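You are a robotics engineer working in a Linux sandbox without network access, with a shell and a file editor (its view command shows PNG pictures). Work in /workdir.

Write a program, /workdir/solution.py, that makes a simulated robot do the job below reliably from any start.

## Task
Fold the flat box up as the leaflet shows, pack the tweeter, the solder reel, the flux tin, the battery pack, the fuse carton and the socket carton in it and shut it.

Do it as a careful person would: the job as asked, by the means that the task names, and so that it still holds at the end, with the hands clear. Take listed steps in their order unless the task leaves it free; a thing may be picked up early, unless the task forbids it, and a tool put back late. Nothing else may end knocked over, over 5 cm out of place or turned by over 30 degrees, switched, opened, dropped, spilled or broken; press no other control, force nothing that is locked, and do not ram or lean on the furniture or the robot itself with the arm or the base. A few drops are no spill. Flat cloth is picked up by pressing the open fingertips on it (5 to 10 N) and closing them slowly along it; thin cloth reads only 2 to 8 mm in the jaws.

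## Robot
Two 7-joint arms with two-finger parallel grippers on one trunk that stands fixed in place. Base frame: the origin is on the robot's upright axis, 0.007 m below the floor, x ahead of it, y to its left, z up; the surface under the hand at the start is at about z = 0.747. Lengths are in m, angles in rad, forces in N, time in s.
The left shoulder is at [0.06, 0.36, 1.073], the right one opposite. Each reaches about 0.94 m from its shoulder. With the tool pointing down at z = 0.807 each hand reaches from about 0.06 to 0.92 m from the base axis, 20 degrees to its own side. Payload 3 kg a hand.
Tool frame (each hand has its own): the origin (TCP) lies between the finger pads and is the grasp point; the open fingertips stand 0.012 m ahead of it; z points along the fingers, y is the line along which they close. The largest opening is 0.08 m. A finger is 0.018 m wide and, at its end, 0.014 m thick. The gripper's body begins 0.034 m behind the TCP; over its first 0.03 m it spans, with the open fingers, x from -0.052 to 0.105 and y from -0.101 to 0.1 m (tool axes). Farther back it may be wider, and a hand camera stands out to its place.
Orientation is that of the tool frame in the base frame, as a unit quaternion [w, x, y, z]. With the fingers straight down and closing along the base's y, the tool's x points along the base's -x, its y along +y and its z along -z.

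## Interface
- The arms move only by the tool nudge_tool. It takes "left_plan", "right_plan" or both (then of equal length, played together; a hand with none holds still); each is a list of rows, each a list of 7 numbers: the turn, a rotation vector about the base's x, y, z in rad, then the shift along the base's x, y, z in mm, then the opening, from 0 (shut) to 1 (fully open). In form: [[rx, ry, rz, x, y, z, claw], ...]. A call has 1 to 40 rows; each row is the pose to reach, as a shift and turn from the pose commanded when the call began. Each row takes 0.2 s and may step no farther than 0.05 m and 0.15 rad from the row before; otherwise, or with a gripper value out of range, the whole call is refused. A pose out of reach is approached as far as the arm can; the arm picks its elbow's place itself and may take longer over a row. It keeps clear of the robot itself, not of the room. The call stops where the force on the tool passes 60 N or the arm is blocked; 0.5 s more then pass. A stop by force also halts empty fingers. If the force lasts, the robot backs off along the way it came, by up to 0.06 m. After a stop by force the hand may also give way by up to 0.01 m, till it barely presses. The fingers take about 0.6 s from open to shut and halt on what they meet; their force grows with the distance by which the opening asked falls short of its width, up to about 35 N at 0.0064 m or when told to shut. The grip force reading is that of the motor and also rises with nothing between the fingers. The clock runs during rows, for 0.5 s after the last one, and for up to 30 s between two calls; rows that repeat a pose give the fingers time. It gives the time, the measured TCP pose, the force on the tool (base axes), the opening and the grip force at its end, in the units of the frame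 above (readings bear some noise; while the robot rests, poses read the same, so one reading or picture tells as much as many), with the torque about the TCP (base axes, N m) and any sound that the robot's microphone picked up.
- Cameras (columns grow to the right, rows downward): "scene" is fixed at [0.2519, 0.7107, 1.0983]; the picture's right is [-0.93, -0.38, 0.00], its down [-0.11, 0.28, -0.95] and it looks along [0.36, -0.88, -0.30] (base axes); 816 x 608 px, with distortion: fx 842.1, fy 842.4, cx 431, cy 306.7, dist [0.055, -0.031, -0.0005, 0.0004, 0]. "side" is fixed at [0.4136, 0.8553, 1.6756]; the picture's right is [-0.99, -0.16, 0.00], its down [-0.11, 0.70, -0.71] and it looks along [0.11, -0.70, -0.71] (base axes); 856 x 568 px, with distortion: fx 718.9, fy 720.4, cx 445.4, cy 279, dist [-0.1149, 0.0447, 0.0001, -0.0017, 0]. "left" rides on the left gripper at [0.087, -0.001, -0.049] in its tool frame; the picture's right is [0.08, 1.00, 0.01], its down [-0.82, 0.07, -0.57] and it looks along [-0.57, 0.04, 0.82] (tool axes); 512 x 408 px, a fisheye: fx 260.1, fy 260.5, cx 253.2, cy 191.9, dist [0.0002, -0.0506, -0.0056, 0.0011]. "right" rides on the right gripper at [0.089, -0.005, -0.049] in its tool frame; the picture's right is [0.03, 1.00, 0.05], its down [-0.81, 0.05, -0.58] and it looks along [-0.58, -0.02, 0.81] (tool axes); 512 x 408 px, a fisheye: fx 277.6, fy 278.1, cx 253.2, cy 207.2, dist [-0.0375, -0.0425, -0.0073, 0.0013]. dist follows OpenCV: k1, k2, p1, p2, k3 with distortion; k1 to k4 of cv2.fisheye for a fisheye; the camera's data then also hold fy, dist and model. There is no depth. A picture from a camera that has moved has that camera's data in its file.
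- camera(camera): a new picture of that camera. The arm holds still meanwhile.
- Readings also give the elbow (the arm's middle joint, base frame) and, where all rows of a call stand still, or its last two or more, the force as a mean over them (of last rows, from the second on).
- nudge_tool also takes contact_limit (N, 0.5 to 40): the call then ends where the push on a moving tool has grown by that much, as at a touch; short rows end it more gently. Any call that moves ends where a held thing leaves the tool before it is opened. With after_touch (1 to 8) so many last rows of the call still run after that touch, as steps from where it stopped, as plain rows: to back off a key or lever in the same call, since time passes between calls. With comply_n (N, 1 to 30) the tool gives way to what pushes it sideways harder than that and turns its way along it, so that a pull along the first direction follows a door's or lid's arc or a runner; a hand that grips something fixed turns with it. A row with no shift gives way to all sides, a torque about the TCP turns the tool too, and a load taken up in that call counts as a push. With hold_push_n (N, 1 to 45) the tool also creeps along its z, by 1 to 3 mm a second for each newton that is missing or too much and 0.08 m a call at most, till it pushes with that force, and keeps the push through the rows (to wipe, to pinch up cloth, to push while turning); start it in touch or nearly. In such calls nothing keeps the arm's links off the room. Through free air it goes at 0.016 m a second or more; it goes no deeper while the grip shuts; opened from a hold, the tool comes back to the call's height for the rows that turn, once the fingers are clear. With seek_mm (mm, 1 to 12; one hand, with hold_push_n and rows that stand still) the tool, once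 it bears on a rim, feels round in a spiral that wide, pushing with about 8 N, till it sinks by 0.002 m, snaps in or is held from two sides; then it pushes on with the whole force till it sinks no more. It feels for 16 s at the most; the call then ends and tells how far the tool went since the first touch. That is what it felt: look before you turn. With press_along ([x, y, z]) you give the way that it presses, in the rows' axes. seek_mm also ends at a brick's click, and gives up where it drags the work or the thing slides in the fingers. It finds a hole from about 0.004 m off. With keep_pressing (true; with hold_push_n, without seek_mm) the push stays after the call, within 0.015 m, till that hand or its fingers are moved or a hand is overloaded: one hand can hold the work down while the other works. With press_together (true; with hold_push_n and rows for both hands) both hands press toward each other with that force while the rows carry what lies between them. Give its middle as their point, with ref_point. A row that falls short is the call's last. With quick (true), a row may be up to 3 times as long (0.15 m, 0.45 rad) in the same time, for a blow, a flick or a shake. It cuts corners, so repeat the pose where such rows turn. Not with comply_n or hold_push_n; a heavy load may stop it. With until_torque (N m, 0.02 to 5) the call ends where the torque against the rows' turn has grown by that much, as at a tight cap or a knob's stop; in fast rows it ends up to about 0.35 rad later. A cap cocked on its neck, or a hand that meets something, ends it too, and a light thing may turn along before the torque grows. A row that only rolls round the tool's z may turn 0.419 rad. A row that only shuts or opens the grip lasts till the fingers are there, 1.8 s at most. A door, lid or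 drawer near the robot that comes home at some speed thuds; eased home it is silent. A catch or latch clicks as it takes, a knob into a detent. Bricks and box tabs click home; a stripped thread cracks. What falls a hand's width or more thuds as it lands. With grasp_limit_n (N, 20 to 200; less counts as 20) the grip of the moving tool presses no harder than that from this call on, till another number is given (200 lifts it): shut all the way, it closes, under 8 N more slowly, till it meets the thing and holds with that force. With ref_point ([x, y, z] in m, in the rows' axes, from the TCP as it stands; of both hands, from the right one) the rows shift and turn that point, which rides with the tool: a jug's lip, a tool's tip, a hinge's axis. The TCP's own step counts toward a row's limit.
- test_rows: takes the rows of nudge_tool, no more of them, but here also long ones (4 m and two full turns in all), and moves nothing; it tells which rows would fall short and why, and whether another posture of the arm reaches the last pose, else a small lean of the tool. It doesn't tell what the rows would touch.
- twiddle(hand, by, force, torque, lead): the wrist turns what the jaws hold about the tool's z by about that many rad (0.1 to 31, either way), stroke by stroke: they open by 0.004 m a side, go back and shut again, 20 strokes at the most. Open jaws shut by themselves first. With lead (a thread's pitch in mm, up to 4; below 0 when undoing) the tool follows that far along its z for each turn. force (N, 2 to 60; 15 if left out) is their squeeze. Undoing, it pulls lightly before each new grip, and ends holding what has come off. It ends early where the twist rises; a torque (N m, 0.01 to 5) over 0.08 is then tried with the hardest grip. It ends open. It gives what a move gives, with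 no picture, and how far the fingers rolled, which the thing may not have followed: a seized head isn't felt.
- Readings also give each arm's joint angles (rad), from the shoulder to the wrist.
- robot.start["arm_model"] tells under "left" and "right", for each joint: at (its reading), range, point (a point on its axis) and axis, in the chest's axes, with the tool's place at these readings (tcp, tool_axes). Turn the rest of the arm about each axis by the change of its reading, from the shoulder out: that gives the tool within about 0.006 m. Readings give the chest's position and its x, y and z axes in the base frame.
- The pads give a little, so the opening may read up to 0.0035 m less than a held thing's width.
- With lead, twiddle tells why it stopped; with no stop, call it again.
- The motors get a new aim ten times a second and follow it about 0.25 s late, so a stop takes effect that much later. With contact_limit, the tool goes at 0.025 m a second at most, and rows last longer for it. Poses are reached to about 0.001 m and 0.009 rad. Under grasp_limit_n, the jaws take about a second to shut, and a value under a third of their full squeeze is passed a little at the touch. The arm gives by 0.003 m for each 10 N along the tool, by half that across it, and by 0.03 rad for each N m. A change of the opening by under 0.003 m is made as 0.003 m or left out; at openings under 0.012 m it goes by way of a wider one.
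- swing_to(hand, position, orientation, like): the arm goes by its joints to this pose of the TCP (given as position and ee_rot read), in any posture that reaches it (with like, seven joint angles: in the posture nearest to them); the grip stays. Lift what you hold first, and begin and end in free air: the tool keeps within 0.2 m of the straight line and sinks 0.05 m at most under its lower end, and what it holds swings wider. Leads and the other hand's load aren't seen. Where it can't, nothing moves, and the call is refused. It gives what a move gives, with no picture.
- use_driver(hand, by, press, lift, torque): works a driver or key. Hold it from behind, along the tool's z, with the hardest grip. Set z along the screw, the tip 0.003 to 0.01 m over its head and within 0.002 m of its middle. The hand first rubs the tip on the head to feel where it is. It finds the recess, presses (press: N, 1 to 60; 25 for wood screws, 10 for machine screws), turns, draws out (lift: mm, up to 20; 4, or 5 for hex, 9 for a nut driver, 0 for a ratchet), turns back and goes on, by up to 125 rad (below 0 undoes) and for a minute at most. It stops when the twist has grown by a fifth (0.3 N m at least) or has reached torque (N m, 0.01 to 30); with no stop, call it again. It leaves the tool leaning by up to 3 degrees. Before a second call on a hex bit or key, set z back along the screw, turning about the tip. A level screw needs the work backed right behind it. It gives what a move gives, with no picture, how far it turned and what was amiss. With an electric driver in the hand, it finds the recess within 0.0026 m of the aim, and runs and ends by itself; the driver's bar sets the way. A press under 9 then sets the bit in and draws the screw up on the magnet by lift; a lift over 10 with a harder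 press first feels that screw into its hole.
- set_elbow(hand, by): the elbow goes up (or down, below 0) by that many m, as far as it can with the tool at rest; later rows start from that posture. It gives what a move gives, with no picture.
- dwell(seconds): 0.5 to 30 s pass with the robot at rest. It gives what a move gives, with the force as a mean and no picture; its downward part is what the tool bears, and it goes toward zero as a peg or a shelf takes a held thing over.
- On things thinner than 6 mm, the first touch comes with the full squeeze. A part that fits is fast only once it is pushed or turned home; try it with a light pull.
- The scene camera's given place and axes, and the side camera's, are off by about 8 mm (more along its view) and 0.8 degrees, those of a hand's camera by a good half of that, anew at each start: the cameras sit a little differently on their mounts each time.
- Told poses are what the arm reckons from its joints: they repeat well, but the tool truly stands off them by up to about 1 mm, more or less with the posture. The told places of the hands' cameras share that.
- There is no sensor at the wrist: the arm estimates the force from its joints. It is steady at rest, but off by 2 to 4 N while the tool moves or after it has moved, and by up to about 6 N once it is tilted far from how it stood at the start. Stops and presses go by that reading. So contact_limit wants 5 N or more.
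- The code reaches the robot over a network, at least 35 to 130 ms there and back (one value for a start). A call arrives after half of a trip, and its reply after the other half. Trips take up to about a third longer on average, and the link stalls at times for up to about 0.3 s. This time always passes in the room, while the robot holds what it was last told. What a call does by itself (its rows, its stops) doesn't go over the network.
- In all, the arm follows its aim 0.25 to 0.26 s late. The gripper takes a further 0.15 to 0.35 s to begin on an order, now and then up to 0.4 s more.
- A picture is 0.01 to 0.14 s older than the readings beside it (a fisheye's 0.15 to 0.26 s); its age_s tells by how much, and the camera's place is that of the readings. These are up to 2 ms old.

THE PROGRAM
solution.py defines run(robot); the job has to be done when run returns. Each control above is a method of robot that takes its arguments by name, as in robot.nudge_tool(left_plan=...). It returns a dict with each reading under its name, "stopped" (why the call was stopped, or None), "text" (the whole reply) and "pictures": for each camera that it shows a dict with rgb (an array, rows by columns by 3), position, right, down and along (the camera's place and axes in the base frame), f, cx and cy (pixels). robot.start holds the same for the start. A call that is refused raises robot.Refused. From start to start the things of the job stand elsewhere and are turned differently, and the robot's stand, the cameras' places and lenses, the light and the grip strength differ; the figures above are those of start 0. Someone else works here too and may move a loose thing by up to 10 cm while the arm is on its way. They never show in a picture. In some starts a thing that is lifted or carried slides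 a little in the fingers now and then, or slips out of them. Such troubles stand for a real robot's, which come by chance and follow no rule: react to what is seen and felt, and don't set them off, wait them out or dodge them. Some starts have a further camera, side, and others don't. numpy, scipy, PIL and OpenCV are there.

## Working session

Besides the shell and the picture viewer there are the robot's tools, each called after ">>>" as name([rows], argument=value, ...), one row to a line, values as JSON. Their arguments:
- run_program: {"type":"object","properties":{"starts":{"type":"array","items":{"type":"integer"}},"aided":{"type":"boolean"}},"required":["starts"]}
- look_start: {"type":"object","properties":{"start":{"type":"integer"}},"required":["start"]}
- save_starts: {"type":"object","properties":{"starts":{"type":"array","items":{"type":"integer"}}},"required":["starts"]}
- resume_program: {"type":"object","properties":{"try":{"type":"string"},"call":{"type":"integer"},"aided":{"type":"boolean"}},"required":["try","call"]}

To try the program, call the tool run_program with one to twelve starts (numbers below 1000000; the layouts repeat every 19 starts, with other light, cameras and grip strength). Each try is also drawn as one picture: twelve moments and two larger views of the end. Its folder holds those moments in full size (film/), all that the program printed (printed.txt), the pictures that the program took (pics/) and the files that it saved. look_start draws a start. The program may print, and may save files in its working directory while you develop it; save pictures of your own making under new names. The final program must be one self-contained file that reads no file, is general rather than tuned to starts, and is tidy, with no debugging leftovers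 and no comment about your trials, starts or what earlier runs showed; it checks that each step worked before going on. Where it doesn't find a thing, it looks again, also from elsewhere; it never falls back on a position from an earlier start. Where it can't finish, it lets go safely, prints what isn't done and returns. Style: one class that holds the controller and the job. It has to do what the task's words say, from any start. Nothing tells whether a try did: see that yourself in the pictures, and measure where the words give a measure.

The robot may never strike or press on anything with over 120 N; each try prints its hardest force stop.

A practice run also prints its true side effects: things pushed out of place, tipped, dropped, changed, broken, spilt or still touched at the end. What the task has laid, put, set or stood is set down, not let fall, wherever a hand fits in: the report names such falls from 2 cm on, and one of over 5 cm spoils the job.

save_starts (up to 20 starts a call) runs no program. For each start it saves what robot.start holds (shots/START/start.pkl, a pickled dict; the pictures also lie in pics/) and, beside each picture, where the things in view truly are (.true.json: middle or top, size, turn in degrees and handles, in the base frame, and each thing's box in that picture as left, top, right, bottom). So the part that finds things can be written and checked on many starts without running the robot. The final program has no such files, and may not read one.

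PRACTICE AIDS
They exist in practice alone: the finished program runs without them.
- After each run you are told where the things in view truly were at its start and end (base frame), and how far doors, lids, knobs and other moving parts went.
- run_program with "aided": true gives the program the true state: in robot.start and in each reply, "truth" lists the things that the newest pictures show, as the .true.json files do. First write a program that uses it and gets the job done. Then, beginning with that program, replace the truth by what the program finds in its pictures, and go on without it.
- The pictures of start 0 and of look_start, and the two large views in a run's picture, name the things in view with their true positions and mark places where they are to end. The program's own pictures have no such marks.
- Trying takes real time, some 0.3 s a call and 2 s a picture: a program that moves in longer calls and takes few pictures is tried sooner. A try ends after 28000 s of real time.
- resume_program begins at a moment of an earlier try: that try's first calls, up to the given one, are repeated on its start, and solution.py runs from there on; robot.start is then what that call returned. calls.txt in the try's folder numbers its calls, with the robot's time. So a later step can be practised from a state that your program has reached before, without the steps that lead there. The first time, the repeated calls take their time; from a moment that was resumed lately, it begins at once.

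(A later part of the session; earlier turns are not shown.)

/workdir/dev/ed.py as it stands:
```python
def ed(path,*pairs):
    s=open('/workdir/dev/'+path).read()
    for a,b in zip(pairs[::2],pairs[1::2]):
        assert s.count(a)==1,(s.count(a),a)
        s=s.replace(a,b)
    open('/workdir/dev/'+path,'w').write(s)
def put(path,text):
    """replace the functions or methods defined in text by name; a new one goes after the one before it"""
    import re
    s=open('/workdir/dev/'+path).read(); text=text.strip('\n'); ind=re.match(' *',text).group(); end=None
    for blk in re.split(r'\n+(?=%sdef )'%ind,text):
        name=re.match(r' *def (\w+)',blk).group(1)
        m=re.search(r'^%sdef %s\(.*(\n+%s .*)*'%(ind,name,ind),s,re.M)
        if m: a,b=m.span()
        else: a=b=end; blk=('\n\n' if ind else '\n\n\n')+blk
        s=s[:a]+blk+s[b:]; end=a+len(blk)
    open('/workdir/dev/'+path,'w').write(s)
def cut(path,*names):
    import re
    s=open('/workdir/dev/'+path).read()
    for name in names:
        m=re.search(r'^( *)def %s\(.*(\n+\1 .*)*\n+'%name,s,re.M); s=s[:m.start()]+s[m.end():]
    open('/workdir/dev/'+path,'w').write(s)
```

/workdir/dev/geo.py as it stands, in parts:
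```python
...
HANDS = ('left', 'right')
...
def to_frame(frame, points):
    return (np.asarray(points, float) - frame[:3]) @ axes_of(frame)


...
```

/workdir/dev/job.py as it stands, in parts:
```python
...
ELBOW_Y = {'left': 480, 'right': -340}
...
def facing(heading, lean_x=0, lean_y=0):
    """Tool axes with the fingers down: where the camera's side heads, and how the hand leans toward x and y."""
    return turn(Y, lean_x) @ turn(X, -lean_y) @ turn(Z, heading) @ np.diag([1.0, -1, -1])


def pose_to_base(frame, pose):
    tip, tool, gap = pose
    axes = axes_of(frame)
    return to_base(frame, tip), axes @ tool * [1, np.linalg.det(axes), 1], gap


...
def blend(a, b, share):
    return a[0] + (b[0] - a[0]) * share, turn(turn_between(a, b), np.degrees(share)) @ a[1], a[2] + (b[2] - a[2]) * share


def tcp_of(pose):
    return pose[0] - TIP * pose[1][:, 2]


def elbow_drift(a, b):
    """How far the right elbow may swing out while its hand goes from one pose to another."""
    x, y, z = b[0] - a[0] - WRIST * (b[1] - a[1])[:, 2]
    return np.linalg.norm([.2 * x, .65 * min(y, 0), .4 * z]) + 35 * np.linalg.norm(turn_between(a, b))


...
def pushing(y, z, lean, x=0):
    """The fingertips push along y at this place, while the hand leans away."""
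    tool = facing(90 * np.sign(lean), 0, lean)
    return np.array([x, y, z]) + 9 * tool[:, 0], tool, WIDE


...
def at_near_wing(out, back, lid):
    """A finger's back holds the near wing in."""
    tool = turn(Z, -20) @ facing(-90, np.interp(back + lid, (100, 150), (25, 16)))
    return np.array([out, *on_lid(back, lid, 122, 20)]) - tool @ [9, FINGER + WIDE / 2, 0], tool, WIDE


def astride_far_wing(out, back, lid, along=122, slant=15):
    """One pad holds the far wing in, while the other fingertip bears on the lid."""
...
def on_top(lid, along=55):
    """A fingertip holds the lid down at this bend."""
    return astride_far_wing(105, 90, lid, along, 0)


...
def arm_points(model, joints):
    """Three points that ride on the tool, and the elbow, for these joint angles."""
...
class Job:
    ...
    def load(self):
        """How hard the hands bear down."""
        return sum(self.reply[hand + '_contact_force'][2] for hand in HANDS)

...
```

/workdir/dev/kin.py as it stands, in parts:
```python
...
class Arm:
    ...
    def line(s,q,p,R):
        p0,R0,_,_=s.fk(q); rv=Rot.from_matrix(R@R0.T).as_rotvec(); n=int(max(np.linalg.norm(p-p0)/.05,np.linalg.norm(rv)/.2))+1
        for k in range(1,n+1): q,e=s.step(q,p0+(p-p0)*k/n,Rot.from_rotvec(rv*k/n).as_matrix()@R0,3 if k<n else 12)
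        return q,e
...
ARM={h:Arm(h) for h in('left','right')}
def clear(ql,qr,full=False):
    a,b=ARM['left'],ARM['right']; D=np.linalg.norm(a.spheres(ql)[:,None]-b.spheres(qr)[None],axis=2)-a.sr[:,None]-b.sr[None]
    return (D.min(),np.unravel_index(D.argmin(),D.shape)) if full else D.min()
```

```bash
cd /workdir/dev; ./F 115_start20 985 1100 | cut -c1-150 | tail -42
```

```text
999 tuck_wings:896 r[-99 233 113] f[0 0 -1] b[0 0 1]
1000 tuck_wings:897 r[-86 105 164] f[0 0 0] b[0 0 1] ba=72 li=14
1001 tuck_wings:899 l[0 -151 110] f[-1 0 -2] b[0 0 1]
1003 tuck_wings:901 l[177 61 140] f[-2 -1 -2] r[-85 89 164] f[0 0 1] b[-1 -2 1] ba=76
1004 tuck_wings:905 l[138 61 140] f[10 -5 -1] g79 r[-53 91 164] f[-12 2 -2] b[2 -8 1] y-1 w-=93 ba=73 w+=111
1005 tuck_wings:906 l[139 -24 111] f[14 -6 2] g78 r[-53 7 138] f[-13 7 3] b[0 -9 1] y1 w-=101 ba=85 li=40 w+=101
1006 tuck_wings:908 l[139 -28 107] f[13 -8 1] g78 r[-53 3 134] f[-12 7 5] b[0 -8 1] y2 li=42
1007 tuck_wings:908 l[139 -32 102] f[13 -9 1] g78 r[-53 0 130] f[-13 6 5] b[-1 -6 1] y2 w-=103 li=46 w+=98
1008 tuck_wings:908 l[140 -35 97] f[14 -10 0] g78 r[-54 -4 126] f[-12 8 4] b[-2 -5 1] y2 li=49
1009 tuck_wings:908 l[140 -37 93] f[12 -9 -3] g78 r[-54 -7 122] f[-12 7 5] b[-3 -4 1] y3 li=52 w+=97
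1010 tuck_wings:908 l[140 -40 87] f[13 -8 -1] g78 r[-54 -9 118] f[-14 7 6] b[-3 -3 1] y3 li=55
1011 tuck_wings:908 l[140 -43 83] f[13 -8 -2] g78 r[-55 -12 113] f[-14 8 5] b[-4 -3 1] y3 ba=83 li=60 w+=95
1012 tuck_wings:908 l[140 -46 78] f[13 -9 -4] g78 r[-55 -14 109] f[-14 8 9] b[-4 -3 1] y3 li=63
1013 tuck_wings:908 l[141 -47 73] f[13 -12 -4] g78 r[-56 -16 104] f[-16 9 8] b[-4 -1 2] y3 t1
1014 tuck_wings:908 l[141 -49 66] f[16 -11 -2] g78 r[-55 -17 98] f[-16 8 6] b[-2 2 2] y4 t1 li=68 w+=94
1015 tuck_wings:911 l[181 -47 68] f[-2 1 -2] r[-64 -23 92] f[0 0 2] b[-7 2 1] y2 w-=87 ba=88 li=66 w+=87
1016 sink_wings:919 l[0 -138 35] f[-1 0 -2] b[-8 2 1] y2 be-=89
1017 sink_wings:921 l[0 -134 35] f[-1 0 -2] b[-8 2 1] y2
1018 sink_wings:921 l[0 -128 35] f[0 0 -2] b[-8 2 1] y2
1019 sink_wings:921 l[0 -124 35] f[-3 -1 -1] b[-8 2 1] y2
1020 sink_wings:921 l[0 -118 34] f[-3 0 -1] b[-8 2 1] y2
1021 sink_wings:921 l[0 -113 35] f[-1 2 -1] b[-8 2 1] y2
1022 sink_wings:921 l[1 -108 35] f[1 0 -4] b[-8 2 1] y2
1023 sink_wings:921 l[0 -103 35] f[-1 -2 -2] b[-8 2 1] y2
1024 sink_wings:921 l[0 -98 35] f[0 -1 -2] b[-8 2 1] y2
1025 sink_wings:921 l[0 -93 35] f[1 -2 -2] b[-8 2 1] y2
1026 sink_wings:921 l[1 -87 35] f[-1 -2 -2] b[-8 4 1] y1 ba=90
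1027 sink_wings:924 l[1 -131 55] f[-1 0 -1] b[-8 4 1] y1 li=64
1028 sink_wings:925 r[-66 -28 77] f[1 2 10] b[-9 2 1] y1 li=76
1029 sink_wings:926 r[-66 -28 77] f[0 2 10] b[-9 2 1] y1
1030 sink_wings:927 r[-65 45 79] f[1 -1 1] b[-9 3 1] y1 ba=83 li=67
1031 tuck_flap:931 r[-65 42 73] f[-1 -1 3] b[-9 3 1] y1 li=72
1032 tuck_flap:932 l[1 -148 132] f[-2 -2 -2] b[-9 3 1] y1
1034 tuck_flap:934 l[1 -87 56] f[1 -1 -2] b[-10 2 1] y1
1035 tuck_flap:935 r[-65 36 58] f[0 -1 4] b[-10 2 1] y1 ba=86 li=84
1036 tuck_flap:936 l[0 -67 56] f[-1 -3 -1] b[-11 5 1] fl=112
1037 tuck_flap:937 l[0 -224 110] f[1 -1 -3] b[-11 3 1] fl=94
1038 tuck_flap:939 r[-65 35 48] f[1 -1 5] b[-11 4 1] ba=88 li=92
1039 tuck_flap:940 b[-11 4 1]
1040 tuck_flap:939 r[-65 -31 47] f[-2 1 1] b[-11 4 1]
1041 tuck_flap:940 b[-11 4 1]
1042 rise:265 l[0 -224 110] f[-1 -1 -2] r[-65 -31 110] f[-1 1 -1] b[-11 4 1]
```

>>> resume_program(try="113_start32", call=1190, aided=true)

```text
start 32: the program ran to its end; ended at 2706 s after 64 calls; force stops 0; side effects: none; picture: runs/116_start32/film.png
truly, at the start (base frame, m): flat box middle [0.555, 0.038, 0.732], turned -12.0 degrees; tweeter middle [0.694, -0.28, 0.742], turned 163.0 degrees; flat box inside top [0.555, 0.04, 0.733], turned -12.0 degrees; solder reel middle [0.801, 0.329, 0.741], turned -79.0 degrees; flux tin middle [0.443, 0.279, 0.74], turned 2.0 degrees; battery pack middle [0.509, 0.425, 0.739], turned 175.0 degrees; fuse carton middle [0.558, -0.331, 0.74], turned 123.0 degrees; socket carton middle [0.635, -0.415, 0.741], turned 57.0 degrees; flat box back wall middle [0.577, 0.14, 0.732], turned to -0.0 degrees (shut 90.0, open 0.0); flat box lid middle [0.597, 0.237, 0.732], turned to 0.0 degrees (shut 90.0, open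 0.0); flat box left back ear middle [0.46, 0.165, 0.732], turned to 0.0 degrees (shut 90.0, open 0.0); flat box left lid wing middle [0.491, 0.263, 0.732], turned to 0.0 degrees (shut 90.0, open 0.0); flat box lid flap middle [0.617, 0.33, 0.732], turned to 0.0 degrees (shut 90.0, open 0.0); flat box left side middle [0.438, 0.063, 0.732], turned to 0.0 degrees (shut 90.0, open 0.0); flat box right lid wing middle [0.705, 0.218, 0.732], turned to 0.0 degrees (shut 90.0, open 0.0); flat box right back ear middle [0.693, 0.115, 0.732], turned to 0.0 degrees (shut 90.0, open 0.0)
truly, at the end (base frame, m): flat box middle [0.561, -0.086, 0.732], turned 0.0 degrees; tweeter middle [0.56, -0.043, 0.745], turned 153.0 degrees; flat box inside top [0.561, -0.084, 0.733], turned 0.0 degrees; solder reel middle [0.609, -0.046, 0.744], turned -19.0 degrees; flux tin middle [0.51, -0.045, 0.743], turned -20.0 degrees; battery pack middle [0.56, -0.108, 0.742], turned -179.0 degrees; fuse carton middle [0.5, -0.108, 0.743], turned 180.0 degrees; socket carton middle [0.619, -0.109, 0.744], turned 1.0 degrees; flat box lid middle [0.561, -0.082, 0.777], turned to 89.8 degrees (shut 90.0, open 0.0); flat box wall top middle [0.561, -0.165, 0.777], turned to 87.5 degrees (shut 90.0, open 0.0); flat box lid flap middle [0.561, -0.157, 0.758], turned to 94.0 degrees (shut 90.0, open 0.0); flat box inner wall middle [0.561, -0.161, 0.755], turned to 91.6 degrees (shut 90.0, open 0.0); flat box front wall middle [0.561, -0.168, 0.755], turned to 89.3 degrees (shut 90.0, open 0.0); flat box right lid wing middle [0.654, -0.084, 0.759], turned to 87.4 degrees (shut 90.0, open 0.0); flat box left lid wing middle [0.468, -0.085, 0.759], turned to 87.5 degrees (shut 90.0, open 0.0); flat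 box right front ear middle [0.63, -0.164, 0.755], turned to 89.6 degrees (shut 90.0, open 0.0)
truly, parts that move: flat box back wall turns from 90 (shut) to 0 (open) degrees: -0 at the start, -0.1 to 90.5 on the way, 90.3 at the end; flat box lid turns from 90 (shut) to 0 (open) degrees: 0 at the start, -1.5 to 89.8 on the way, 89.8 at the end; flat box left back ear turns from 90 (shut) to 0 (open) degrees: 0 at the start, -15.8 to 158.5 on the way, 91 at the end; flat box left lid wing turns from 90 (shut) to 0 (open) degrees: 0 at the start, 0 to 112.3 on the way, 87.5 at the end; flat box lid flap turns from 90 (shut) to 0 (open) degrees: 0 at the start, -4.2 to 159.6 on the way, 94 at the end; flat box left side turns from 90 (shut) to 0 (open) degrees: 0 at the start, 0 to 143.3 on the way, 89.1 at the end; flat box right lid wing turns from 90 (shut) to 0 (open) degrees: 0 at the start, 0 to 108 on the way, 87.4 at the end; flat box right back ear turns from 90 (shut) to 0 (open) degrees: 0 at the start, -17.5 to 157.3 on the way, 90 at the end
Setback in shutting the lid: stopped in row 10 (right hand): the arm was blocked (forearm on something outside); the commanded pose is now the measured one
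```

>>> resume_program(try="113_start34", call=872, aided=true)

```text
start 34: the program ran to its end; ended at 1910 s after 69 calls; force stops 0; side effects: none; picture: runs/117_start34/film.png
truly, at the start (base frame, m): flat box middle [0.625, -0.066, 0.749], turned -172.0 degrees; tweeter middle [0.507, 0.227, 0.757], turned -139.0 degrees; flat box inside top [0.626, -0.067, 0.75], turned -172.0 degrees; solder reel middle [0.694, -0.443, 0.758], turned 102.0 degrees; flux tin middle [0.763, 0.136, 0.756], turned -8.0 degrees; battery pack middle [0.554, -0.494, 0.756], turned 16.0 degrees; fuse carton middle [0.66, 0.265, 0.756], turned 53.0 degrees; socket carton middle [0.5, -0.303, 0.757], turned 67.0 degrees; flat box inner wall middle [0.604, 0.088, 0.749], turned to 0.0 degrees (shut 90.0, open 0.0); flat box wall top middle [0.607, 0.063, 0.749], turned to -0.0 degrees (shut 90.0, open 0.0); flat box front wall middle [0.611, 0.038, 0.749], turned to -0.0 degrees (shut 90.0, open 0.0); flat box right front ear middle [0.493, 0.023, 0.749], turned to -0.0 degrees (shut 90.0, open 0.0); flat box left front ear middle [0.728, 0.057, 0.749], turned to -0.0 degrees (shut 90.0, open 0.0); flat box right lid wing middle [0.546, -0.285, 0.749], turned to 0.0 degrees (shut 90.0, open 0.0); flat box right side middle [0.507, -0.082, 0.749], turned to 0.0 degrees (shut 90.0, open 0.0); flat box left side middle [0.743, -0.049, 0.749], turned to 0.0 degrees (shut 90.0, open 0.0)
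truly, at the end (base frame, m): flat box middle [0.566, 0.024, 0.749], turned -173.0 degrees; tweeter middle [0.572, -0.02, 0.76], turned -110.0 degrees; flat box inside top [0.566, 0.022, 0.75], turned -173.0 degrees; solder reel middle [0.618, -0.01, 0.761], turned 135.0 degrees; flux tin middle [0.522, -0.024, 0.759], turned 31.0 degrees; battery pack middle [0.562, 0.043, 0.759], turned 6.0 degrees; fuse carton middle [0.504, 0.037, 0.759], turned 7.0 degrees; socket carton middle [0.621, 0.052, 0.76], turned 6.0 degrees; flat box lid middle [0.567, 0.019, 0.793], turned to 90.0 degrees (shut 90.0, open 0.0); flat box wall top middle [0.557, 0.102, 0.794], turned to 85.5 degrees (shut 90.0, open 0.0); flat box lid flap middle [0.558, 0.094, 0.774], turned to 93.3 degrees (shut 90.0, open 0.0); flat box inner wall middle [0.557, 0.098, 0.772], turned to 93.5 degrees (shut 90.0, open 0.0); flat box front wall middle [0.556, 0.105, 0.771], turned to 89.4 degrees (shut 90.0, open 0.0); flat box left lid wing middle [0.658, 0.033, 0.776], turned to 87.4 degrees (shut 90.0, open 0.0); flat box right lid wing middle [0.474, 0.011, 0.776], turned to 87.5 degrees (shut 90.0, open 0.0); flat box left front ear middle [0.624, 0.11, 0.772], turned to 89.6 degrees (shut 90.0, open 0.0)
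truly, parts that move: flat box inner wall turns from 90 (shut) to 0 (open) degrees: 0 at the start, 0 to 110.8 on the way, 93.5 at the end; flat box wall top turns from 90 (shut) to 0 (open) degrees: -0 at the start, -0.1 to 98.1 on the way, 85.5 at the end; flat box front wall turns from 90 (shut) to 0 (open) degrees: -0 at the start, -0 to 93.4 on the way, 89.4 at the end; flat box right front ear turns from 90 (shut) to 0 (open) degrees: -0 at the start, -15.2 to 140 on the way, 89.6 at the end; flat box left front ear turns from 90 (shut) to 0 (open) degrees: -0 at the start, -20.7 to 138.3 on the way, 89.6 at the end; flat box right lid wing turns from 90 (shut) to 0 (open) degrees: 0 at the start, 0 to 114.6 on the way, 87.5 at the end; flat box right side turns from 90 (shut) to 0 (open) degrees: 0 at the start, 0 to 143.4 on the way, 89.1 at the end; flat box left side turns from 90 (shut) to 0 (open) degrees: 0 at the start, 0 to 145.5 on the way, 89.1 at the end
```

```bash
cd /workdir/dev; for r in 116_start32 117_start34; do ./F $r 800 1400 | cut -c1-150 | grep -v ":921\|:908" | tail -19; cat ../runs/$r/printed.txt; done
```

```text
1212 tuck_wings:905 l[-53 91 164] f[-10 2 -1] r[137 61 140] f[9 -1 0] g77 b[5 -1 1] ba=75 w+=112 w-=88
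1213 tuck_wings:906 l[-54 7 137] f[-11 7 3] r[137 -24 112] f[9 -4 0] g77 b[0 -3 1] y-3 ba=90 li=36 w+=103 w-=96
1223 tuck_wings:911 l[-65 -23 92] f[0 -1 0] r[181 -46 67] f[-1 1 0] b[0 4 1] y-7 ba=88 li=66 w+=87 w-=87
1224 sink_wings:919 r[88 -140 65] f[-2 2 0] b[0 4 1] y-7
1227 rise:265 l[-65 -24 110] f[1 0 -1] r[88 -140 109] f[-1 0 0] b[0 4 1] y-7
1236 shut:880 r[0 -109 193] f[-1 2 0] b[0 0 1]
1237 shut:880 r[0 -169 157] f[-2 1 -1] b[0 0 1]
1238 shut:881 l[-65 42 152] f[0 1 -1] b[0 0 1]
1239 tuck_flap:931 l[-66 41 72] f[1 0 1] b[0 0 1]
1240 tuck_flap:932 r[0 -149 132] f[0 1 1] b[0 0 1]
1241 tuck_flap:934 r[0 -87 56] f[-2 1 -1] b[0 0 1]
1242 tuck_flap:935 l[-66 36 60] f[1 1 7] b[0 0 1] ba=90 li=76
1243 tuck_flap:936 r[0 -67 56] f[-1 -1 0] b[0 0 1] fl=128
1244 tuck_flap:937 r[-1 -225 111] f[-2 2 0] b[0 0 1] fl=96
1245 tuck_flap:939 l[-66 34 49] f[0 -1 3] g79 b[0 0 1] li=88 fl=94
1246 tuck_flap:940 b[0 0 1]
1247 tuck_flap:939 l[-66 -32 47] f[-1 -2 1] g79 b[0 0 1]
1248 tuck_flap:940 b[0 0 1]
1249 rise:265 l[-65 -32 110] f[0 -1 0] r[0 -224 110] f[-1 2 0] b[0 0 1]
Setback in shutting the lid: stopped in row 10 (right hand): the arm was blocked (forearm on something outside); the commanded pose is now the measured one
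896 tuck_wings:905 l[137 61 140] f[11 -2 1] g79 r[-53 91 164] f[-12 2 -3] b[6 -2 2] w+=115 ba=75 w-=86
897 tuck_wings:906 l[138 -23 111] f[12 -4 3] g79 r[-53 7 137] f[-11 6 3] b[1 -1 2] y3 w+=104 li=36 ba=90 w-=98
907 tuck_wings:911 l[182 -46 68] f[-1 1 2] r[-64 -23 93] f[1 0 -2] b[-2 6 2] y7 w+=87 li=67 ba=87 w-=87
908 sink_wings:919 l[0 -139 35] f[-1 2 1] b[-2 6 2] y7
919 sink_wings:924 l[0 -132 55] f[-3 2 1] b[-1 9 2] y6
920 sink_wings:925 r[-66 -28 77] f[1 3 9] b[-2 6 2] y6 li=76 ba=90
921 sink_wings:926 r[-66 -29 77] f[0 3 9] b[-2 6 2] y6
922 sink_wings:927 r[-65 45 78] f[0 -2 -2] b[-2 6 2] y6 be-=90
923 tuck_flap:931 r[-65 42 72] f[-1 0 -2] b[-2 6 2] y6
924 tuck_flap:932 l[0 -149 131] f[-1 1 1] b[-2 6 2] y6
926 tuck_flap:934 l[0 -87 56] f[-2 0 2] b[-2 6 2] y6
927 tuck_flap:935 r[-66 37 61] f[0 2 6] b[-2 6 2] y6
928 tuck_flap:936 l[-1 -67 56] f[-2 -1 0] b[-2 6 2] y6 fl=130
929 tuck_flap:937 l[0 -224 110] f[-1 2 0] b[-2 6 2] y6 li=79 fl=96
930 tuck_flap:939 r[-66 35 48] f[0 0 3] b[-2 6 2] y6 li=89 fl=93
931 tuck_flap:940 b[-2 6 2] y6
932 tuck_flap:939 r[-65 -31 48] f[-1 -1 0] b[-2 6 2] y6
933 tuck_flap:940 b[-2 6 2] y6
934 rise:265 l[0 -224 110] f[0 2 1] r[-65 -31 109] f[0 1 -3] b[-2 6 2] y6
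```

```bash
cd /workdir/dev; cat wl.py jj.py; python wl.py 116_start32; python jj.py 116_start32 1210 1244; cat ../runs/116_start32/rep.txt | cut -c1-300; sed -n '1224,1227p' ../runs/116_start32/calls.txt | cut -c1-300
```

```text
import sys,glob,pickle,numpy as np
from geo import *
for d in sorted(sum((glob.glob(f'../runs/{a}*') for a in sys.argv[1:]),[])):
    n=[l.split()[0] for l in open(d+'/rep.txt') if ' #' in l][0]; B=pickle.load(open(f'{d}/{n}.pkl','rb'))['bench']
    best={}
    for l in open(d+'/joints.txt'):
        n,f,q,e=eval(l); g=-to_frame(B,np.array(e[1])*1000)[1]
        best[f]=min(best.get(f,(999,0)),(round(g),n))
    print(d[8:],B[[1,3]].round(),*[f'{f[:6]}:{g}@{n}' for f,(g,n) in sorted(best.items(),key=lambda x:x[1])[:4]],'LEANT'*('leant' in open(d+'/rep.txt').read()))
import sys,numpy as np
r,a,b=sys.argv[1],int(sys.argv[2]),int(sys.argv[3]); L={int(l.split()[0]):l for l in open(f'../runs/{r}/log.txt')}
import re
for l in open(f'../runs/{r}/joints.txt'):
    n,f,q,e=eval(l)
    if a<=n<=b: print(n,f[:7],*np.round(q[1],2),'e',*np.int32(np.array(e[1])*1000),*re.findall(r'r\[[^]]*\]',L[n]))
116_start32 [-541.  187.] sink_w:117@1224 tuck_e:177@1225 tuck_f:199@1241 tuck_w:203@1209 LEANT
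1210 tuck_el 0.11 0.32 0.12 2.28 -0.07 0.55 -1.41 e 236 -331 1347
1211 tuck_wi 0.39 0.05 0.21 2.65 -1.48 0.07 0.02 e 144 -307 1383 r[177 61 140]
1212 tuck_wi 0.36 0.13 0.2 2.57 -1.38 0.06 -0.14 e 166 -303 1375 r[137 61 140]
1213 tuck_wi 0.24 0.15 0.09 2.66 -1.37 -0.04 -0.34 e 183 -322 1372 r[137 -24 112]
1214 tuck_wi 0.24 0.16 0.08 2.66 -1.37 -0.04 -0.34 e 186 -322 1372 r[137 -29 107]
1215 tuck_wi 0.25 0.18 0.06 2.64 -1.45 -0.04 -0.27 e 191 -321 1369 r[137 -32 103]
1216 tuck_wi 0.25 0.19 0.05 2.64 -1.45 -0.05 -0.28 e 194 -321 1368 r[138 -35 98]
1217 tuck_wi 0.24 0.2 0.05 2.64 -1.41 -0.06 -0.33 e 199 -321 1365 r[138 -38 95]
1218 tuck_wi 0.24 0.22 0.04 2.64 -1.42 -0.06 -0.32 e 203 -320 1364 r[139 -41 90]
1219 tuck_wi 0.26 0.23 0.02 2.62 -1.49 -0.06 -0.26 e 208 -320 1361 r[138 -43 85]
1220 tuck_wi 0.26 0.25 0.01 2.61 -1.47 -0.06 -0.28 e 211 -319 1359 r[139 -45 80]
1221 tuck_wi 0.27 0.27 -0.0 2.6 -1.52 -0.07 -0.24 e 218 -317 1356 r[138 -47 75]
1222 tuck_wi 0.27 0.29 -0.02 2.57 -1.64 -0.07 -0.12 e 224 -315 1352 r[139 -49 70]
1223 tuck_wi 0.2 0.25 0.11 2.61 -1.96 -0.02 0.22 e 213 -319 1358 r[181 -46 67]
1224 sink_wi -0.78 0.48 0.88 2.53 -0.2 0.37 -1.46 e 241 -452 1329 r[ 88 -140 65]
1225 tuck_el -0.45 0.36 0.63 2.53 0.25 0.38 -1.78 e 235 -392 1345
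1226 tuck_el -0.02 0.3 0.24 2.51 0.58 0.44 -2.02 e 229 -342 1351
1227 rise -0.02 0.16 0.23 2.53 0.53 0.55 -1.95 e 189 -343 1372 r[ 88 -140 109]
1228 tuck_el -0.02 0.16 0.23 2.53 0.53 0.55 -1.95 e 189 -343 1372
1229 look_fr 0.1 0.05 0.16 2.31 -0.01 0.78 -0.91 e 154 -338 1384 r[ 20 -140 220]
1232 tuck_el 0.1 0.05 0.16 2.31 -0.01 0.78 -0.91 e 154 -338 1384
1233 tuck_el 0.1 0.05 0.16 2.31 -0.01 0.78 -0.91 e 156 -338 1385
1234 look_fr 0.23 0.14 0.25 2.12 -0.05 0.88 -0.55 e 176 -311 1375 r[ 1 -20 245]
1236 shut 0.05 0.11 0.23 2.34 0.3 0.63 -1.33 e 173 -335 1378 r[ -0 -109 193]
1237 shut -0.09 0.17 0.22 2.36 0.54 0.63 -1.89 e 195 -354 1370 r[ -0 -169 157]
1238 shut -0.09 0.18 0.22 2.36 0.54 0.63 -1.88 e 195 -353 1370
1239 tuck_fl -0.09 0.17 0.22 2.36 0.54 0.63 -1.88 e 195 -353 1370
1240 tuck_fl -0.06 0.24 0.25 2.36 0.56 0.56 -1.88 e 213 -348 1360 r[ -0 -149 132]
1241 tuck_fl -0.18 0.52 0.43 2.26 0.97 0.48 -2.27 e 284 -364 1310 r[ -0 -87 56]
1242 tuck_fl -0.18 0.52 0.43 2.26 0.97 0.48 -2.28 e 284 -364 1310
1243 tuck_fl -0.15 0.53 0.45 2.24 0.98 0.45 -2.25 e 287 -357 1307 r[ -0 -67 56]
1244 tuck_fl 0.15 0.26 -0.05 2.38 0.06 0.5 -1.53 e 218 -340 1357 r[ -1 -225 111]
  ! 1224 sink_wings ['the right forearm leant on something, up to 29 N', 'stopped in row 10 (right hand): the arm was blocked (forearm on something outside); the co']
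1254 2706s #17 0.00 b[-0. 0. 1.] y-0 ba=90/90 li=90/87 w+=88/82 w-=87/92
1224 2649.4 s nudge_tool
1225 2650.8 s swing_to
1226 2652.5 s swing_to
1227 2654.5 s nudge_tool
```

```bash
cd /workdir/dev; cat kin.py | cut -c1-220; cat > ex.py <<'EOF'
from wrap import *; import kin,glob
A=np.array
W={'old':[(A([165,-125,70]),facing(-90,-5,-8),80),pushing(-150,60,-28),pushing(-130,39,-28)],
   'a':[(A([160,-125,70]),facing(-90),80),pushing(-150,60,-28),pushing(-130,39,-28)],
   'b':[(A([150,-135,70]),facing(-90),80),pushing(-190,60,-10),pushing(-130,39,-28)],
   'c':[(A([150,-135,70]),facing(-90),80),pushing(-170,60,-20),pushing(-130,39,-28)]}
for run,n,st in (('114_start25',880,'113_start25/852'),('116_start32',1223,'113_start32/1190'),('115_start20',1015,'106_start20/972'),('113_start31',1189,'113_start31/1170'),('117_start34',907,'113_start34/872')):
    D=pickle.load(open(f'/workdir/runs/{st}.pkl','rb')); box=D['box']; F,B=D['fore'],D['aft']; print(st,box,F)
    J={e[0]:e[2] for e in map(eval,open(f'/workdir/runs/{run}/joints.txt'))}
    for k,ws in W.items():
        Q=dict(zip(HANDS,map(A,J[n]))); out=[]; m=0; ey=[]
        def to(h,p):
            global m
            p=pose_to_base(box,p); Q[h],e=kin.ARM[h].line(Q[h],tcp_of(p)/1000,p[1]); m=max(m,Q[h][3]); ey.append(arm_points(D['arms'][F],Q[F])[3][1]); return '%d'%(1000*kin.clear(*Q.values()))+('!' if e>1e-3 else '')
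        to(B,astride_far_wing(102,90,64)); p=at_near_wing(130,90,64)
        for w in ws+[pushing(-80,39,-28)]:
            out+=[to(F,blend(p,w,s)) for s in np.linspace(0,1,13)[1:]][3::4]
            p=w
        print(' ',k,*out,'q4 %.2f'%m,'ey %d..%d'%(min(ey),max(ey)),Q[F])
EOF
python ex.py
```

```text
import numpy as np, pickle
from scipy.spatial.transform import Rotation as Rot
ST=pickle.load(open('/workdir/shots/0/start.pkl','rb'))
def rodr(a,t):
    K=np.array([[0,-a[2],a[1]],[a[2],0,-a[0]],[-a[1],a[0],0]]); return np.eye(3)+np.sin(t)*K+(1-np.cos(t))*K@K
class Arm:
    def __init__(s,h):
        m=ST['arm_model'][h]; c=np.array([0,0,1.073]); s.h=h
        s.at=np.array(m['at']); s.rng=np.array(m['range']); s.pt=np.array(m['point'])+c; s.ax=np.array(m['axis']); s.ax/=np.linalg.norm(s.ax,axis=1)[:,None]
        s.tcp=np.array(m['tcp'])+c; s.R=Rot.from_matrix(np.array(m['tool_axes']).T).as_matrix()
        W=s.pt[4]; z5=s.ax[4]*np.sign(s.ax[4]@(W-s.pt[3])); m=1 if h=='left' else -1; y5=-m*s.ax[5]*np.sign(s.ax[5][1]); tz=s.R[:,2]
        x6=s.pt[6]-W; x6-=tz*(x6@tz); x6/=np.linalg.norm(x6)
        S=[(3,s.pt[3]+y5*.05,.06),(3,s.pt[3]-y5*.05,.06),(4,W-z5*.3,.06),
           (4,W+y5*.055,.055),(4,W+y5*.078,.055),(4,W-z5*.22,.06),(4,W+y5*.05-z5*.18,.05),(4,W+y5*.08-z5*.13,.033),(4,W+y5*.09-z5*.08,.033),
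           (5,W-y5*.0,.055),(5,W+x6*.088-tz*.04,.052),(5,W+x6*.088+tz*.01,.052)]
        T=lambda x,y,z:s.tcp+s.R@np.array([x,m*y,z])
        S+=[(6,T(0,0,-.135),.047),(6,T(0,.06,-.122),.03)]
        S+=[(6,T(0,y,z),r) for y in(-.075,-.04,0,.04,.075) for z,r in((-.085,.031),(-.058,.026))]
        S+=[(6,T(.094,0,-.059),.02),(6,T(.06,0,-.08),.012),(6,T(0,0,-.02),.018),(6,T(0,0,0),.013)]
        s.sl=np.array([a for a,b,c in S]); s.sp=np.array([b for a,b,c in S]); s.sr=np.array([c for a,b,c in S])
    def fk(s,q):
        R=np.eye(3); t=np.zeros(3); P=[];A=[];Rs=[];ts=[]
        for i in range(7):
            P.append(R@s.pt[i]+t); A.append(R@s.ax[i])
            r=rodr(s.ax[i],q[i]-s.at[i]); t=t+R@(s.pt[i]-r@s.pt[i]); R=R@r; Rs.append(R); ts.append(t)
        s.Rs,s.ts=np.array(Rs),np.array(ts)
        return R@s.tcp+t,R@s.R,np.array(P),np.array(A)
    def spheres(s,q):
        s.fk(q); return np.einsum('nij,nj->ni',s.Rs[s.sl],s.sp)+s.ts[s.sl]
    def step(s,q,p,R,it=6,pull=0.):
        q=q.copy()
        for _ in range(it):
            p0,R0,P,A=s.fk(q); e=np.r_[p-p0,.3*Rot.from_matrix(R@R0.T).as_rotvec()]
            if np.linalg.norm(e)<2e-4: break
            J=np.vstack([np.cross(A,p0-P).T,.3*A.T]); 
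            dq=J.T@np.linalg.solve(J@J.T+1e-4*np.eye(6),e)
            lim=(q+dq<s.rng[:,0])|(q+dq>s.rng[:,1])
            if lim.any(): J[:,lim]=0; dq=J.T@np.linalg.solve(J@J.T+1e-4*np.eye(6),e)
            q=np.clip(q+dq*min(1,.3/np.abs(dq).max()),s.rng[:,0],s.rng[:,1])
        return q,np.linalg.norm(e)
    def line(s,q,p,R):
        p0,R0,_,_=s.fk(q); rv=Rot.from_matrix(R@R0.T).as_rotvec(); n=int(max(np.linalg.norm(p-p0)/.05,np.linalg.norm(rv)/.2))+1
        for k in range(1,n+1): q,e=s.step(q,p0+(p-p0)*k/n,Rot.from_rotvec(rv*k/n).as_matrix()@R0,3 if k<n else 12)
        return q,e
    def margin(s,q): return min((q-s.rng[:,0]).min(),(s.rng[:,1]-q).min())
ARM={h:Arm(h) for h in('left','right')}
def clear(ql,qr,full=False):
    a,b=ARM['left'],ARM['right']; D=np.linalg.norm(a.spheres(ql)[:,None]-b.spheres(qr)[None],axis=2)-a.sr[:,None]-b.sr[None]
    return (D.min(),np.unravel_index(D.argmin(),D.shape)) if full else D.min()
113_start25/852 [499.5  29.8 749.6 176.2] left
  old 78 79 79 50 0 8 3 0 -3 -17 -31 -42 q4 2.93 ey 239..312 [-2.4 -0.4  2.9  2.3  1.3  0.6 -2.3]
  a 78 76 74 66 -4 8 3 0 -3 -17 -31 -43 q4 2.92 ey 215..313 [-2.2 -0.5  2.7  2.3  1.4  0.7 -2.4]
  b 76 75 70 57 25 -3 -9 -9 -3 -17 -31 -42 q4 2.92 ey 237..312 [-2.4 -0.4  2.8  2.3  1.3  0.6 -2.3]
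  c 76 75 70 63 6 -1 -3 -4 -3 -17 -31 -43 q4 2.92 ey 227..312 [-2.3 -0.5  2.8  2.3  1.3  0.6 -2.3]
113_start32/1190 [561.4 -90.1 730.9 367. ] right
  old 78 79 95 93 106 102 99 97 95 85 72 56 q4 2.82 ey -524..-318 [-0.7  0.9  0.9  2.2 -0.3  0.4 -1.4]
  a 78 76 86 84 89 83 80 77 75 64 54 45 q4 2.80 ey -492..-317 [-0.6  0.8  0.8  2.2 -0.1  0.3 -1.6]
  b 76 75 88 82 96 82 78 77 77 66 56 47 q4 2.79 ey -488..-318 [-0.6  0.8  0.8  2.2 -0.1  0.3 -1.6]
  c 76 75 88 89 93 82 79 77 76 65 55 46 q4 2.79 ey -486..-318 [-0.6  0.8  0.8  2.2 -0.1  0.3 -1.6]
106_start20/972 [559.4   1.1 748.6 185.9] left
  old 75 63 58 59 70 97 95 92 90 76 61 45 q4 2.69 ey 305..503 [-0.5  0.8  0.8  2.3 -0.6  0.2 -0.8]
  a 76 60 47 49 63 97 95 92 90 76 61 45 q4 2.65 ey 305..499 [-0.5  0.8  0.8  2.3 -0.6  0.2 -0.8]
  b 75 59 45 40 41 66 73 82 90 76 61 45 q4 2.65 ey 305..478 [-0.5  0.8  0.8  2.3 -0.6  0.2 -0.8]
  c 75 59 45 45 56 86 87 88 90 76 61 45 q4 2.65 ey 305..478 [-0.5  0.8  0.8  2.3 -0.6  0.2 -0.8]
113_start31/1170 [529.6  30.6 739.3 180. ] left
  old 78 79 78 78 93 118 113 109 105 88 72 56 q4 2.78 ey 333..543 [-0.7  0.9  0.9  2.3 -0.8  0.2 -0.8]
  a 78 76 73 65 85 118 113 109 105 88 72 56 q4 2.77 ey 333..539 [-0.7  0.9  0.9  2.3 -0.7  0.2 -0.9]
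  b 76 75 69 55 64 93 100 107 105 88 72 56 q4 2.76 ey 333..520 [-0.7  0.9  0.9  2.3 -0.7  0.2 -0.9]
  c 76 75 69 62 80 113 113 112 105 88 72 56 q4 2.76 ey 333..520 [-0.7  0.9  0.9  2.3 -0.7  0.2 -0.9]
113_start34/872 [563.9  29.1 747.4 180.9] left
  old 78 79 77 76 92 118 113 109 105 88 72 56 q4 2.72 ey 324..524 [-0.6  0.9  0.9  2.3 -0.6  0.3 -1. ]
  a 78 76 71 63 83 118 113 109 105 88 72 56 q4 2.70 ey 324..519 [-0.6  0.9  0.9  2.3 -0.5  0.3 -1. ]
  b 76 75 68 54 62 91 99 105 105 88 72 56 q4 2.69 ey 324..503 [-0.6  0.9  0.9  2.3 -0.5  0.3 -1. ]
  c 76 75 68 60 78 111 111 112 105 88 72 56 q4 2.69 ey 324..502 [-0.6  0.9  0.9  2.3 -0.5  0.3 -1. ]
```

```bash
cd /workdir/dev; python - <<'EOF'
import numpy as np
for r,a,b in (('114_start25',879,883),('114_start25',897,904),('115_start20',1015,1017),('117_start34',907,909)):
  for l in open(f'../runs/{r}/joints.txt'):
    n,f,q,e=eval(l)
    if a<=n<=b: print(n,f[:7],*np.round(q[0],2),'e',*np.int32(np.array(e[0])*1000))
EOF
```

```text
879 tuck_wi -1.24 -0.16 1.97 2.84 -0.4 -0.1 -0.82 e 105 257 1379
880 tuck_wi -0.68 -0.15 1.48 2.92 -0.47 -0.06 -0.7 e 79 271 1387
881 sink_wi -0.25 0.45 0.57 2.42 0.82 0.33 -2.16 e 266 366 1327
882 sink_wi -0.24 0.46 0.58 2.42 0.82 0.32 -2.15 e 266 364 1326
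883 sink_wi -0.24 0.46 0.58 2.42 0.82 0.32 -2.15 e 265 364 1326
897 sink_wi -0.39 0.58 0.78 2.43 0.44 0.19 -1.79 e 287 391 1305
898 sink_wi -0.71 0.6 0.96 2.47 0.49 0.28 -1.96 e 268 451 1308
899 sink_wi -0.71 0.6 0.96 2.47 0.49 0.28 -1.96 e 268 449 1306
900 sink_wi -0.71 0.6 0.96 2.47 0.49 0.28 -1.96 e 268 449 1306
901 sink_wi -0.71 0.6 0.96 2.47 0.49 0.28 -1.96 e 268 449 1306
902 tuck_fl -0.71 0.6 0.96 2.47 0.49 0.28 -1.96 e 268 449 1306
903 tuck_fl -0.64 0.18 0.95 2.5 0.42 0.49 -1.7 e 183 368 1375
904 tuck_el -0.14 0.12 0.46 2.48 0.57 0.53 -1.81 e 175 338 1378
1015 tuck_wi 0.02 0.31 0.67 2.54 -1.3 0.31 0.08 e 216 304 1355
1016 sink_wi -0.71 0.83 0.88 2.34 -0.66 0.19 -0.85 e 305 485 1248
1017 sink_wi -0.69 0.83 0.88 2.34 -0.65 0.19 -0.84 e 307 483 1248
907 tuck_wi -0.11 0.27 0.66 2.61 -1.41 0.22 -0.01 e 211 325 1360
908 sink_wi -0.79 0.87 0.92 2.3 -0.59 0.31 -1.06 e 299 509 1236
909 sink_wi -0.78 0.87 0.92 2.29 -0.59 0.3 -1.05 e 301 506 1237
```

```bash
cd /workdir/dev; python - <<'EOF'
from ed import *
ed('job.py','.65 * min(y, 0)','.9 * min(y, 0)')
EOF
cat > ex.py <<'EOF'
from wrap import *; import kin,glob
A=np.array
def tuck(D,h,q):
    def misfit(a):
        *p,e=arm_points(D['arms'][h],a); return np.r_[(p-held).ravel(),(a-plain)[:5:2],(e[1]-ELBOW_Y[h])/100,min(-to_frame(D['bench'],e)[1]-200,0)/30]
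    held,plain=arm_points(D['arms'][h],q)[:3],A([.2,.4,.1,2.2,0,.6,q[6]]); return least_squares(misfit,plain,ftol=1e-3).x
W={'old':[(A([165,-125,70]),facing(-90,-5,-8),80),pushing(-150,60,-28),pushing(-130,39,-28),pushing(-80,39,-28),pushing(-125,60,-35)],
   'a':[(A([165,-125,70]),facing(-90,-5,-8),80),pushing(-150,60,-32),pushing(-130,39,-32),pushing(-80,39,-32),pushing(-125,60,-35)]}
for run,n,st in (('116_start32',1223,'113_start32/1190'),):
  for dx,dy in ((0,0),(-50,0),(0,-50),(0,60)):
    D=pickle.load(open(f'/workdir/runs/{st}.pkl','rb')); box=D['box']+[dx,dy,0,0]; F,B=D['fore'],D['aft']; print(st,box,F)
    J={e[0]:e[2] for e in map(eval,open(f'/workdir/runs/{run}/joints.txt'))}
    for k,ws in W.items():
        Q=dict(zip(HANDS,map(A,J[n]))); out=[]; m=0; ey=[]
        def to(h,p):
            global m
            p=pose_to_base(box,p); Q[h],e=kin.ARM[h].line(Q[h],tcp_of(p)/1000,p[1]); m=max(m,Q[h][3]); el=arm_points(D['arms'][F],Q[F])[3]; ey.append(el[1]); t=''
            if -to_frame(D['bench'],el)[1]<150: Q[F]=tuck(D,F,Q[F]); t='t'
            return '%d'%(1000*kin.clear(*Q.values()))+('!' if e>1e-3 else '')+t
        to(B,astride_far_wing(102,90,64)); p=at_near_wing(130,90,64)
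        for w in ws:
            out+=[to(F,blend(p,w,s)) for s in np.linspace(0,1,7)[1:]]+['|']
            p=w
        print(' ',k,*out,to(B,on_top(79,122)),'q4 %.2f'%m,'ey %d..%d'%(min(ey),max(ey)))
EOF
python ex.py
```

```text
113_start32/1190 [561.4 -90.1 730.9 367. ] right
  old 82 78 76 79 86 95 | 88t 61 42 32 32 42 | 40 37 35 33 31 29 | 22 15 8 2 -4 -10 | -3 4 13 23 33 44 | 49 q4 2.82 ey -434..-319
  a 82 78 76 79 86 95 | 86t 59 41 35 41 56 | 54 51 49 46 44 42 | 35 27 20 13 6 0 | 5 12 20 27 36 44 | 48 q4 2.82 ey -437..-319
113_start32/1190 [511.4 -90.1 730.9 367. ] right
  old 82 78 76 79 86 95t | 82 53 35 27 31 45 | 42 40 38 35 33 31 | 23 16 8 1 -5 -12 | -3 5 16 27 38 50 | 41 q4 2.94 ey -426..-319
  a 82 78 76 79 86 95t | 79 51 34 32 42 61 | 59 56 54 51 49 47 | 39 31 24 16 8 1 | 8 16 24 32 41 50 | 40 q4 2.94 ey -426..-319
113_start32/1190 [ 561.4 -140.1  730.9  367. ] right
  old 82 77 76 79 86 79 | 93! 94! 99! 22!t 25 39 | 36 34 31 29 27 25 | 18 10 3 -3 -10 -17 | -9 0 10 20 31 43 | 42 q4 2.68 ey -426..-259
  a 82 77 76 79 86 79 | 94! 96! 32!t 26 36 55 | 52 50 47 45 43 41 | 33 25 18 10 3 -4 | 2 10 18 26 34 43 | 42 q4 2.68 ey -418..-259
113_start32/1190 [561.4 -30.1 730.9 367. ] right
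  old 82 77 76 79 86 95 | 91 79t 58 44 40 45 | 43 41 39 37 35 33 | 27 21 15 9 4 0 | 4 10 17 26 35 44 | 53 q4 2.73 ey -418..-300
  a 82 77 76 79 86 95 | 92 75t 55 44 45 56 | 54 51 49 47 45 43 | 36 29 22 16 9 3 | 9 15 21 28 36 43 | 53 q4 2.73 ey -424..-300
```

```bash
cd /workdir/dev; cat > ex2.py <<'EOF'
exec(open('ex.py').read().split("W={")[0])
for run,n,st in (('116_start32',1242,'113_start32/1190'),('114_start25',906,'113_start25/852')):
    D=pickle.load(open(f'/workdir/runs/{st}.pkl','rb')); box=D['box']; F,B=D['fore'],D['aft']; print(st,box,F)
    J={e[0]:e[2] for e in map(eval,open(f'/workdir/runs/{run}/joints.txt'))}
    if n==906: print(kin.clear(*map(A,J[897]),True),kin.clear(*map(A,J[907]),True))
    for aft in (astride_far_wing(102,90,64),astride_far_wing(102,91,58),on_top(64,122),on_top(57)):
      for lean in (-28,-32):
        out=[]
        for x in (-40,0,40,70):
            Q=dict(zip(HANDS,map(A,J[n])))
            for h,p in ((B,aft),(F,pushing(-80,39,lean,x))):
                p=pose_to_base(box,p); Q[h],e=kin.ARM[h].line(Q[h],tcp_of(p)/1000,p[1]); Q[h]=tuck(D,h,Q[h])
            c,ij=kin.clear(*Q.values(),True); out.append('x%d: %d (%d %d) q4 %.2f'%(x,1000*c,*ij,Q[F][3]))
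        print(lean,*out)
EOF
python ex2.py
```

```text
113_start32/1190 [561.4 -90.1 730.9 367. ] right
-28 x-40: 4 (4 4) q4 2.06 x0: 7 (4 4) q4 2.19 x40: 17 (4 4) q4 2.32 x70: 28 (4 4) q4 2.40
-32 x-40: 16 (4 4) q4 2.04 x0: 16 (4 4) q4 2.18 x40: 24 (4 4) q4 2.30 x70: 33 (4 4) q4 2.38
-28 x-40: 12 (4 4) q4 2.06 x0: 14 (4 4) q4 2.19 x40: 23 (4 4) q4 2.32 x70: 33 (4 4) q4 2.40
-32 x-40: 21 (12 4) q4 2.04 x0: 24 (4 4) q4 2.18 x40: 30 (4 4) q4 2.30 x70: 39 (4 4) q4 2.38
-28 x-40: -3 (11 4) q4 2.06 x0: 15 (11 4) q4 2.19 x40: 24 (4 4) q4 2.32 x70: 28 (4 4) q4 2.40
-32 x-40: 0 (11 4) q4 2.04 x0: 16 (11 4) q4 2.18 x40: 36 (11 4) q4 2.30 x70: 40 (4 4) q4 2.38
-28 x-40: 45 (11 4) q4 2.06 x0: 58 (11 4) q4 2.19 x40: 75 (11 4) q4 2.32 x70: 85 (4 4) q4 2.40
-32 x-40: 54 (11 4) q4 2.04 x0: 64 (11 4) q4 2.18 x40: 79 (11 4) q4 2.30 x70: 92 (11 4) q4 2.38
113_start25/852 [499.5  29.8 749.6 176.2] left
(np.float64(0.0016821144393105725), (np.int64(4), np.int64(4))) (np.float64(0.01594675491597366), (np.int64(4), np.int64(4)))
-28 x-40: 50 (4 4) q4 2.31 x0: 56 (23 26) q4 2.44 x40: 62 (23 26) q4 2.57 x70: 71 (22 17) q4 2.66
-32 x-40: 49 (4 4) q4 2.32 x0: 61 (23 26) q4 2.45 x40: 67 (23 26) q4 2.57 x70: 78 (22 17) q4 2.66
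-28 x-40: 55 (4 4) q4 2.31 x0: 62 (23 26) q4 2.44 x40: 68 (23 27) q4 2.57 x70: 78 (22 17) q4 2.66
-32 x-40: 55 (4 4) q4 2.32 x0: 67 (23 26) q4 2.45 x40: 72 (23 27) q4 2.57 x70: 84 (23 27) q4 2.66
-28 x-40: 53 (4 4) q4 2.31 x0: 62 (4 4) q4 2.44 x40: 67 (12 14) q4 2.57 x70: 69 (22 15) q4 2.66
-32 x-40: 56 (4 14) q4 2.32 x0: 63 (4 4) q4 2.45 x40: 73 (23 27) q4 2.57 x70: 76 (22 15) q4 2.66
-28 x-40: 96 (4 4) q4 2.31 x0: 102 (4 4) q4 2.44 x40: 119 (4 4) q4 2.57 x70: 122 (23 15) q4 2.66
-32 x-40: 100 (4 4) q4 2.32 x0: 104 (4 4) q4 2.45 x40: 120 (4 4) q4 2.57 x70: 126 (23 15) q4 2.66
```

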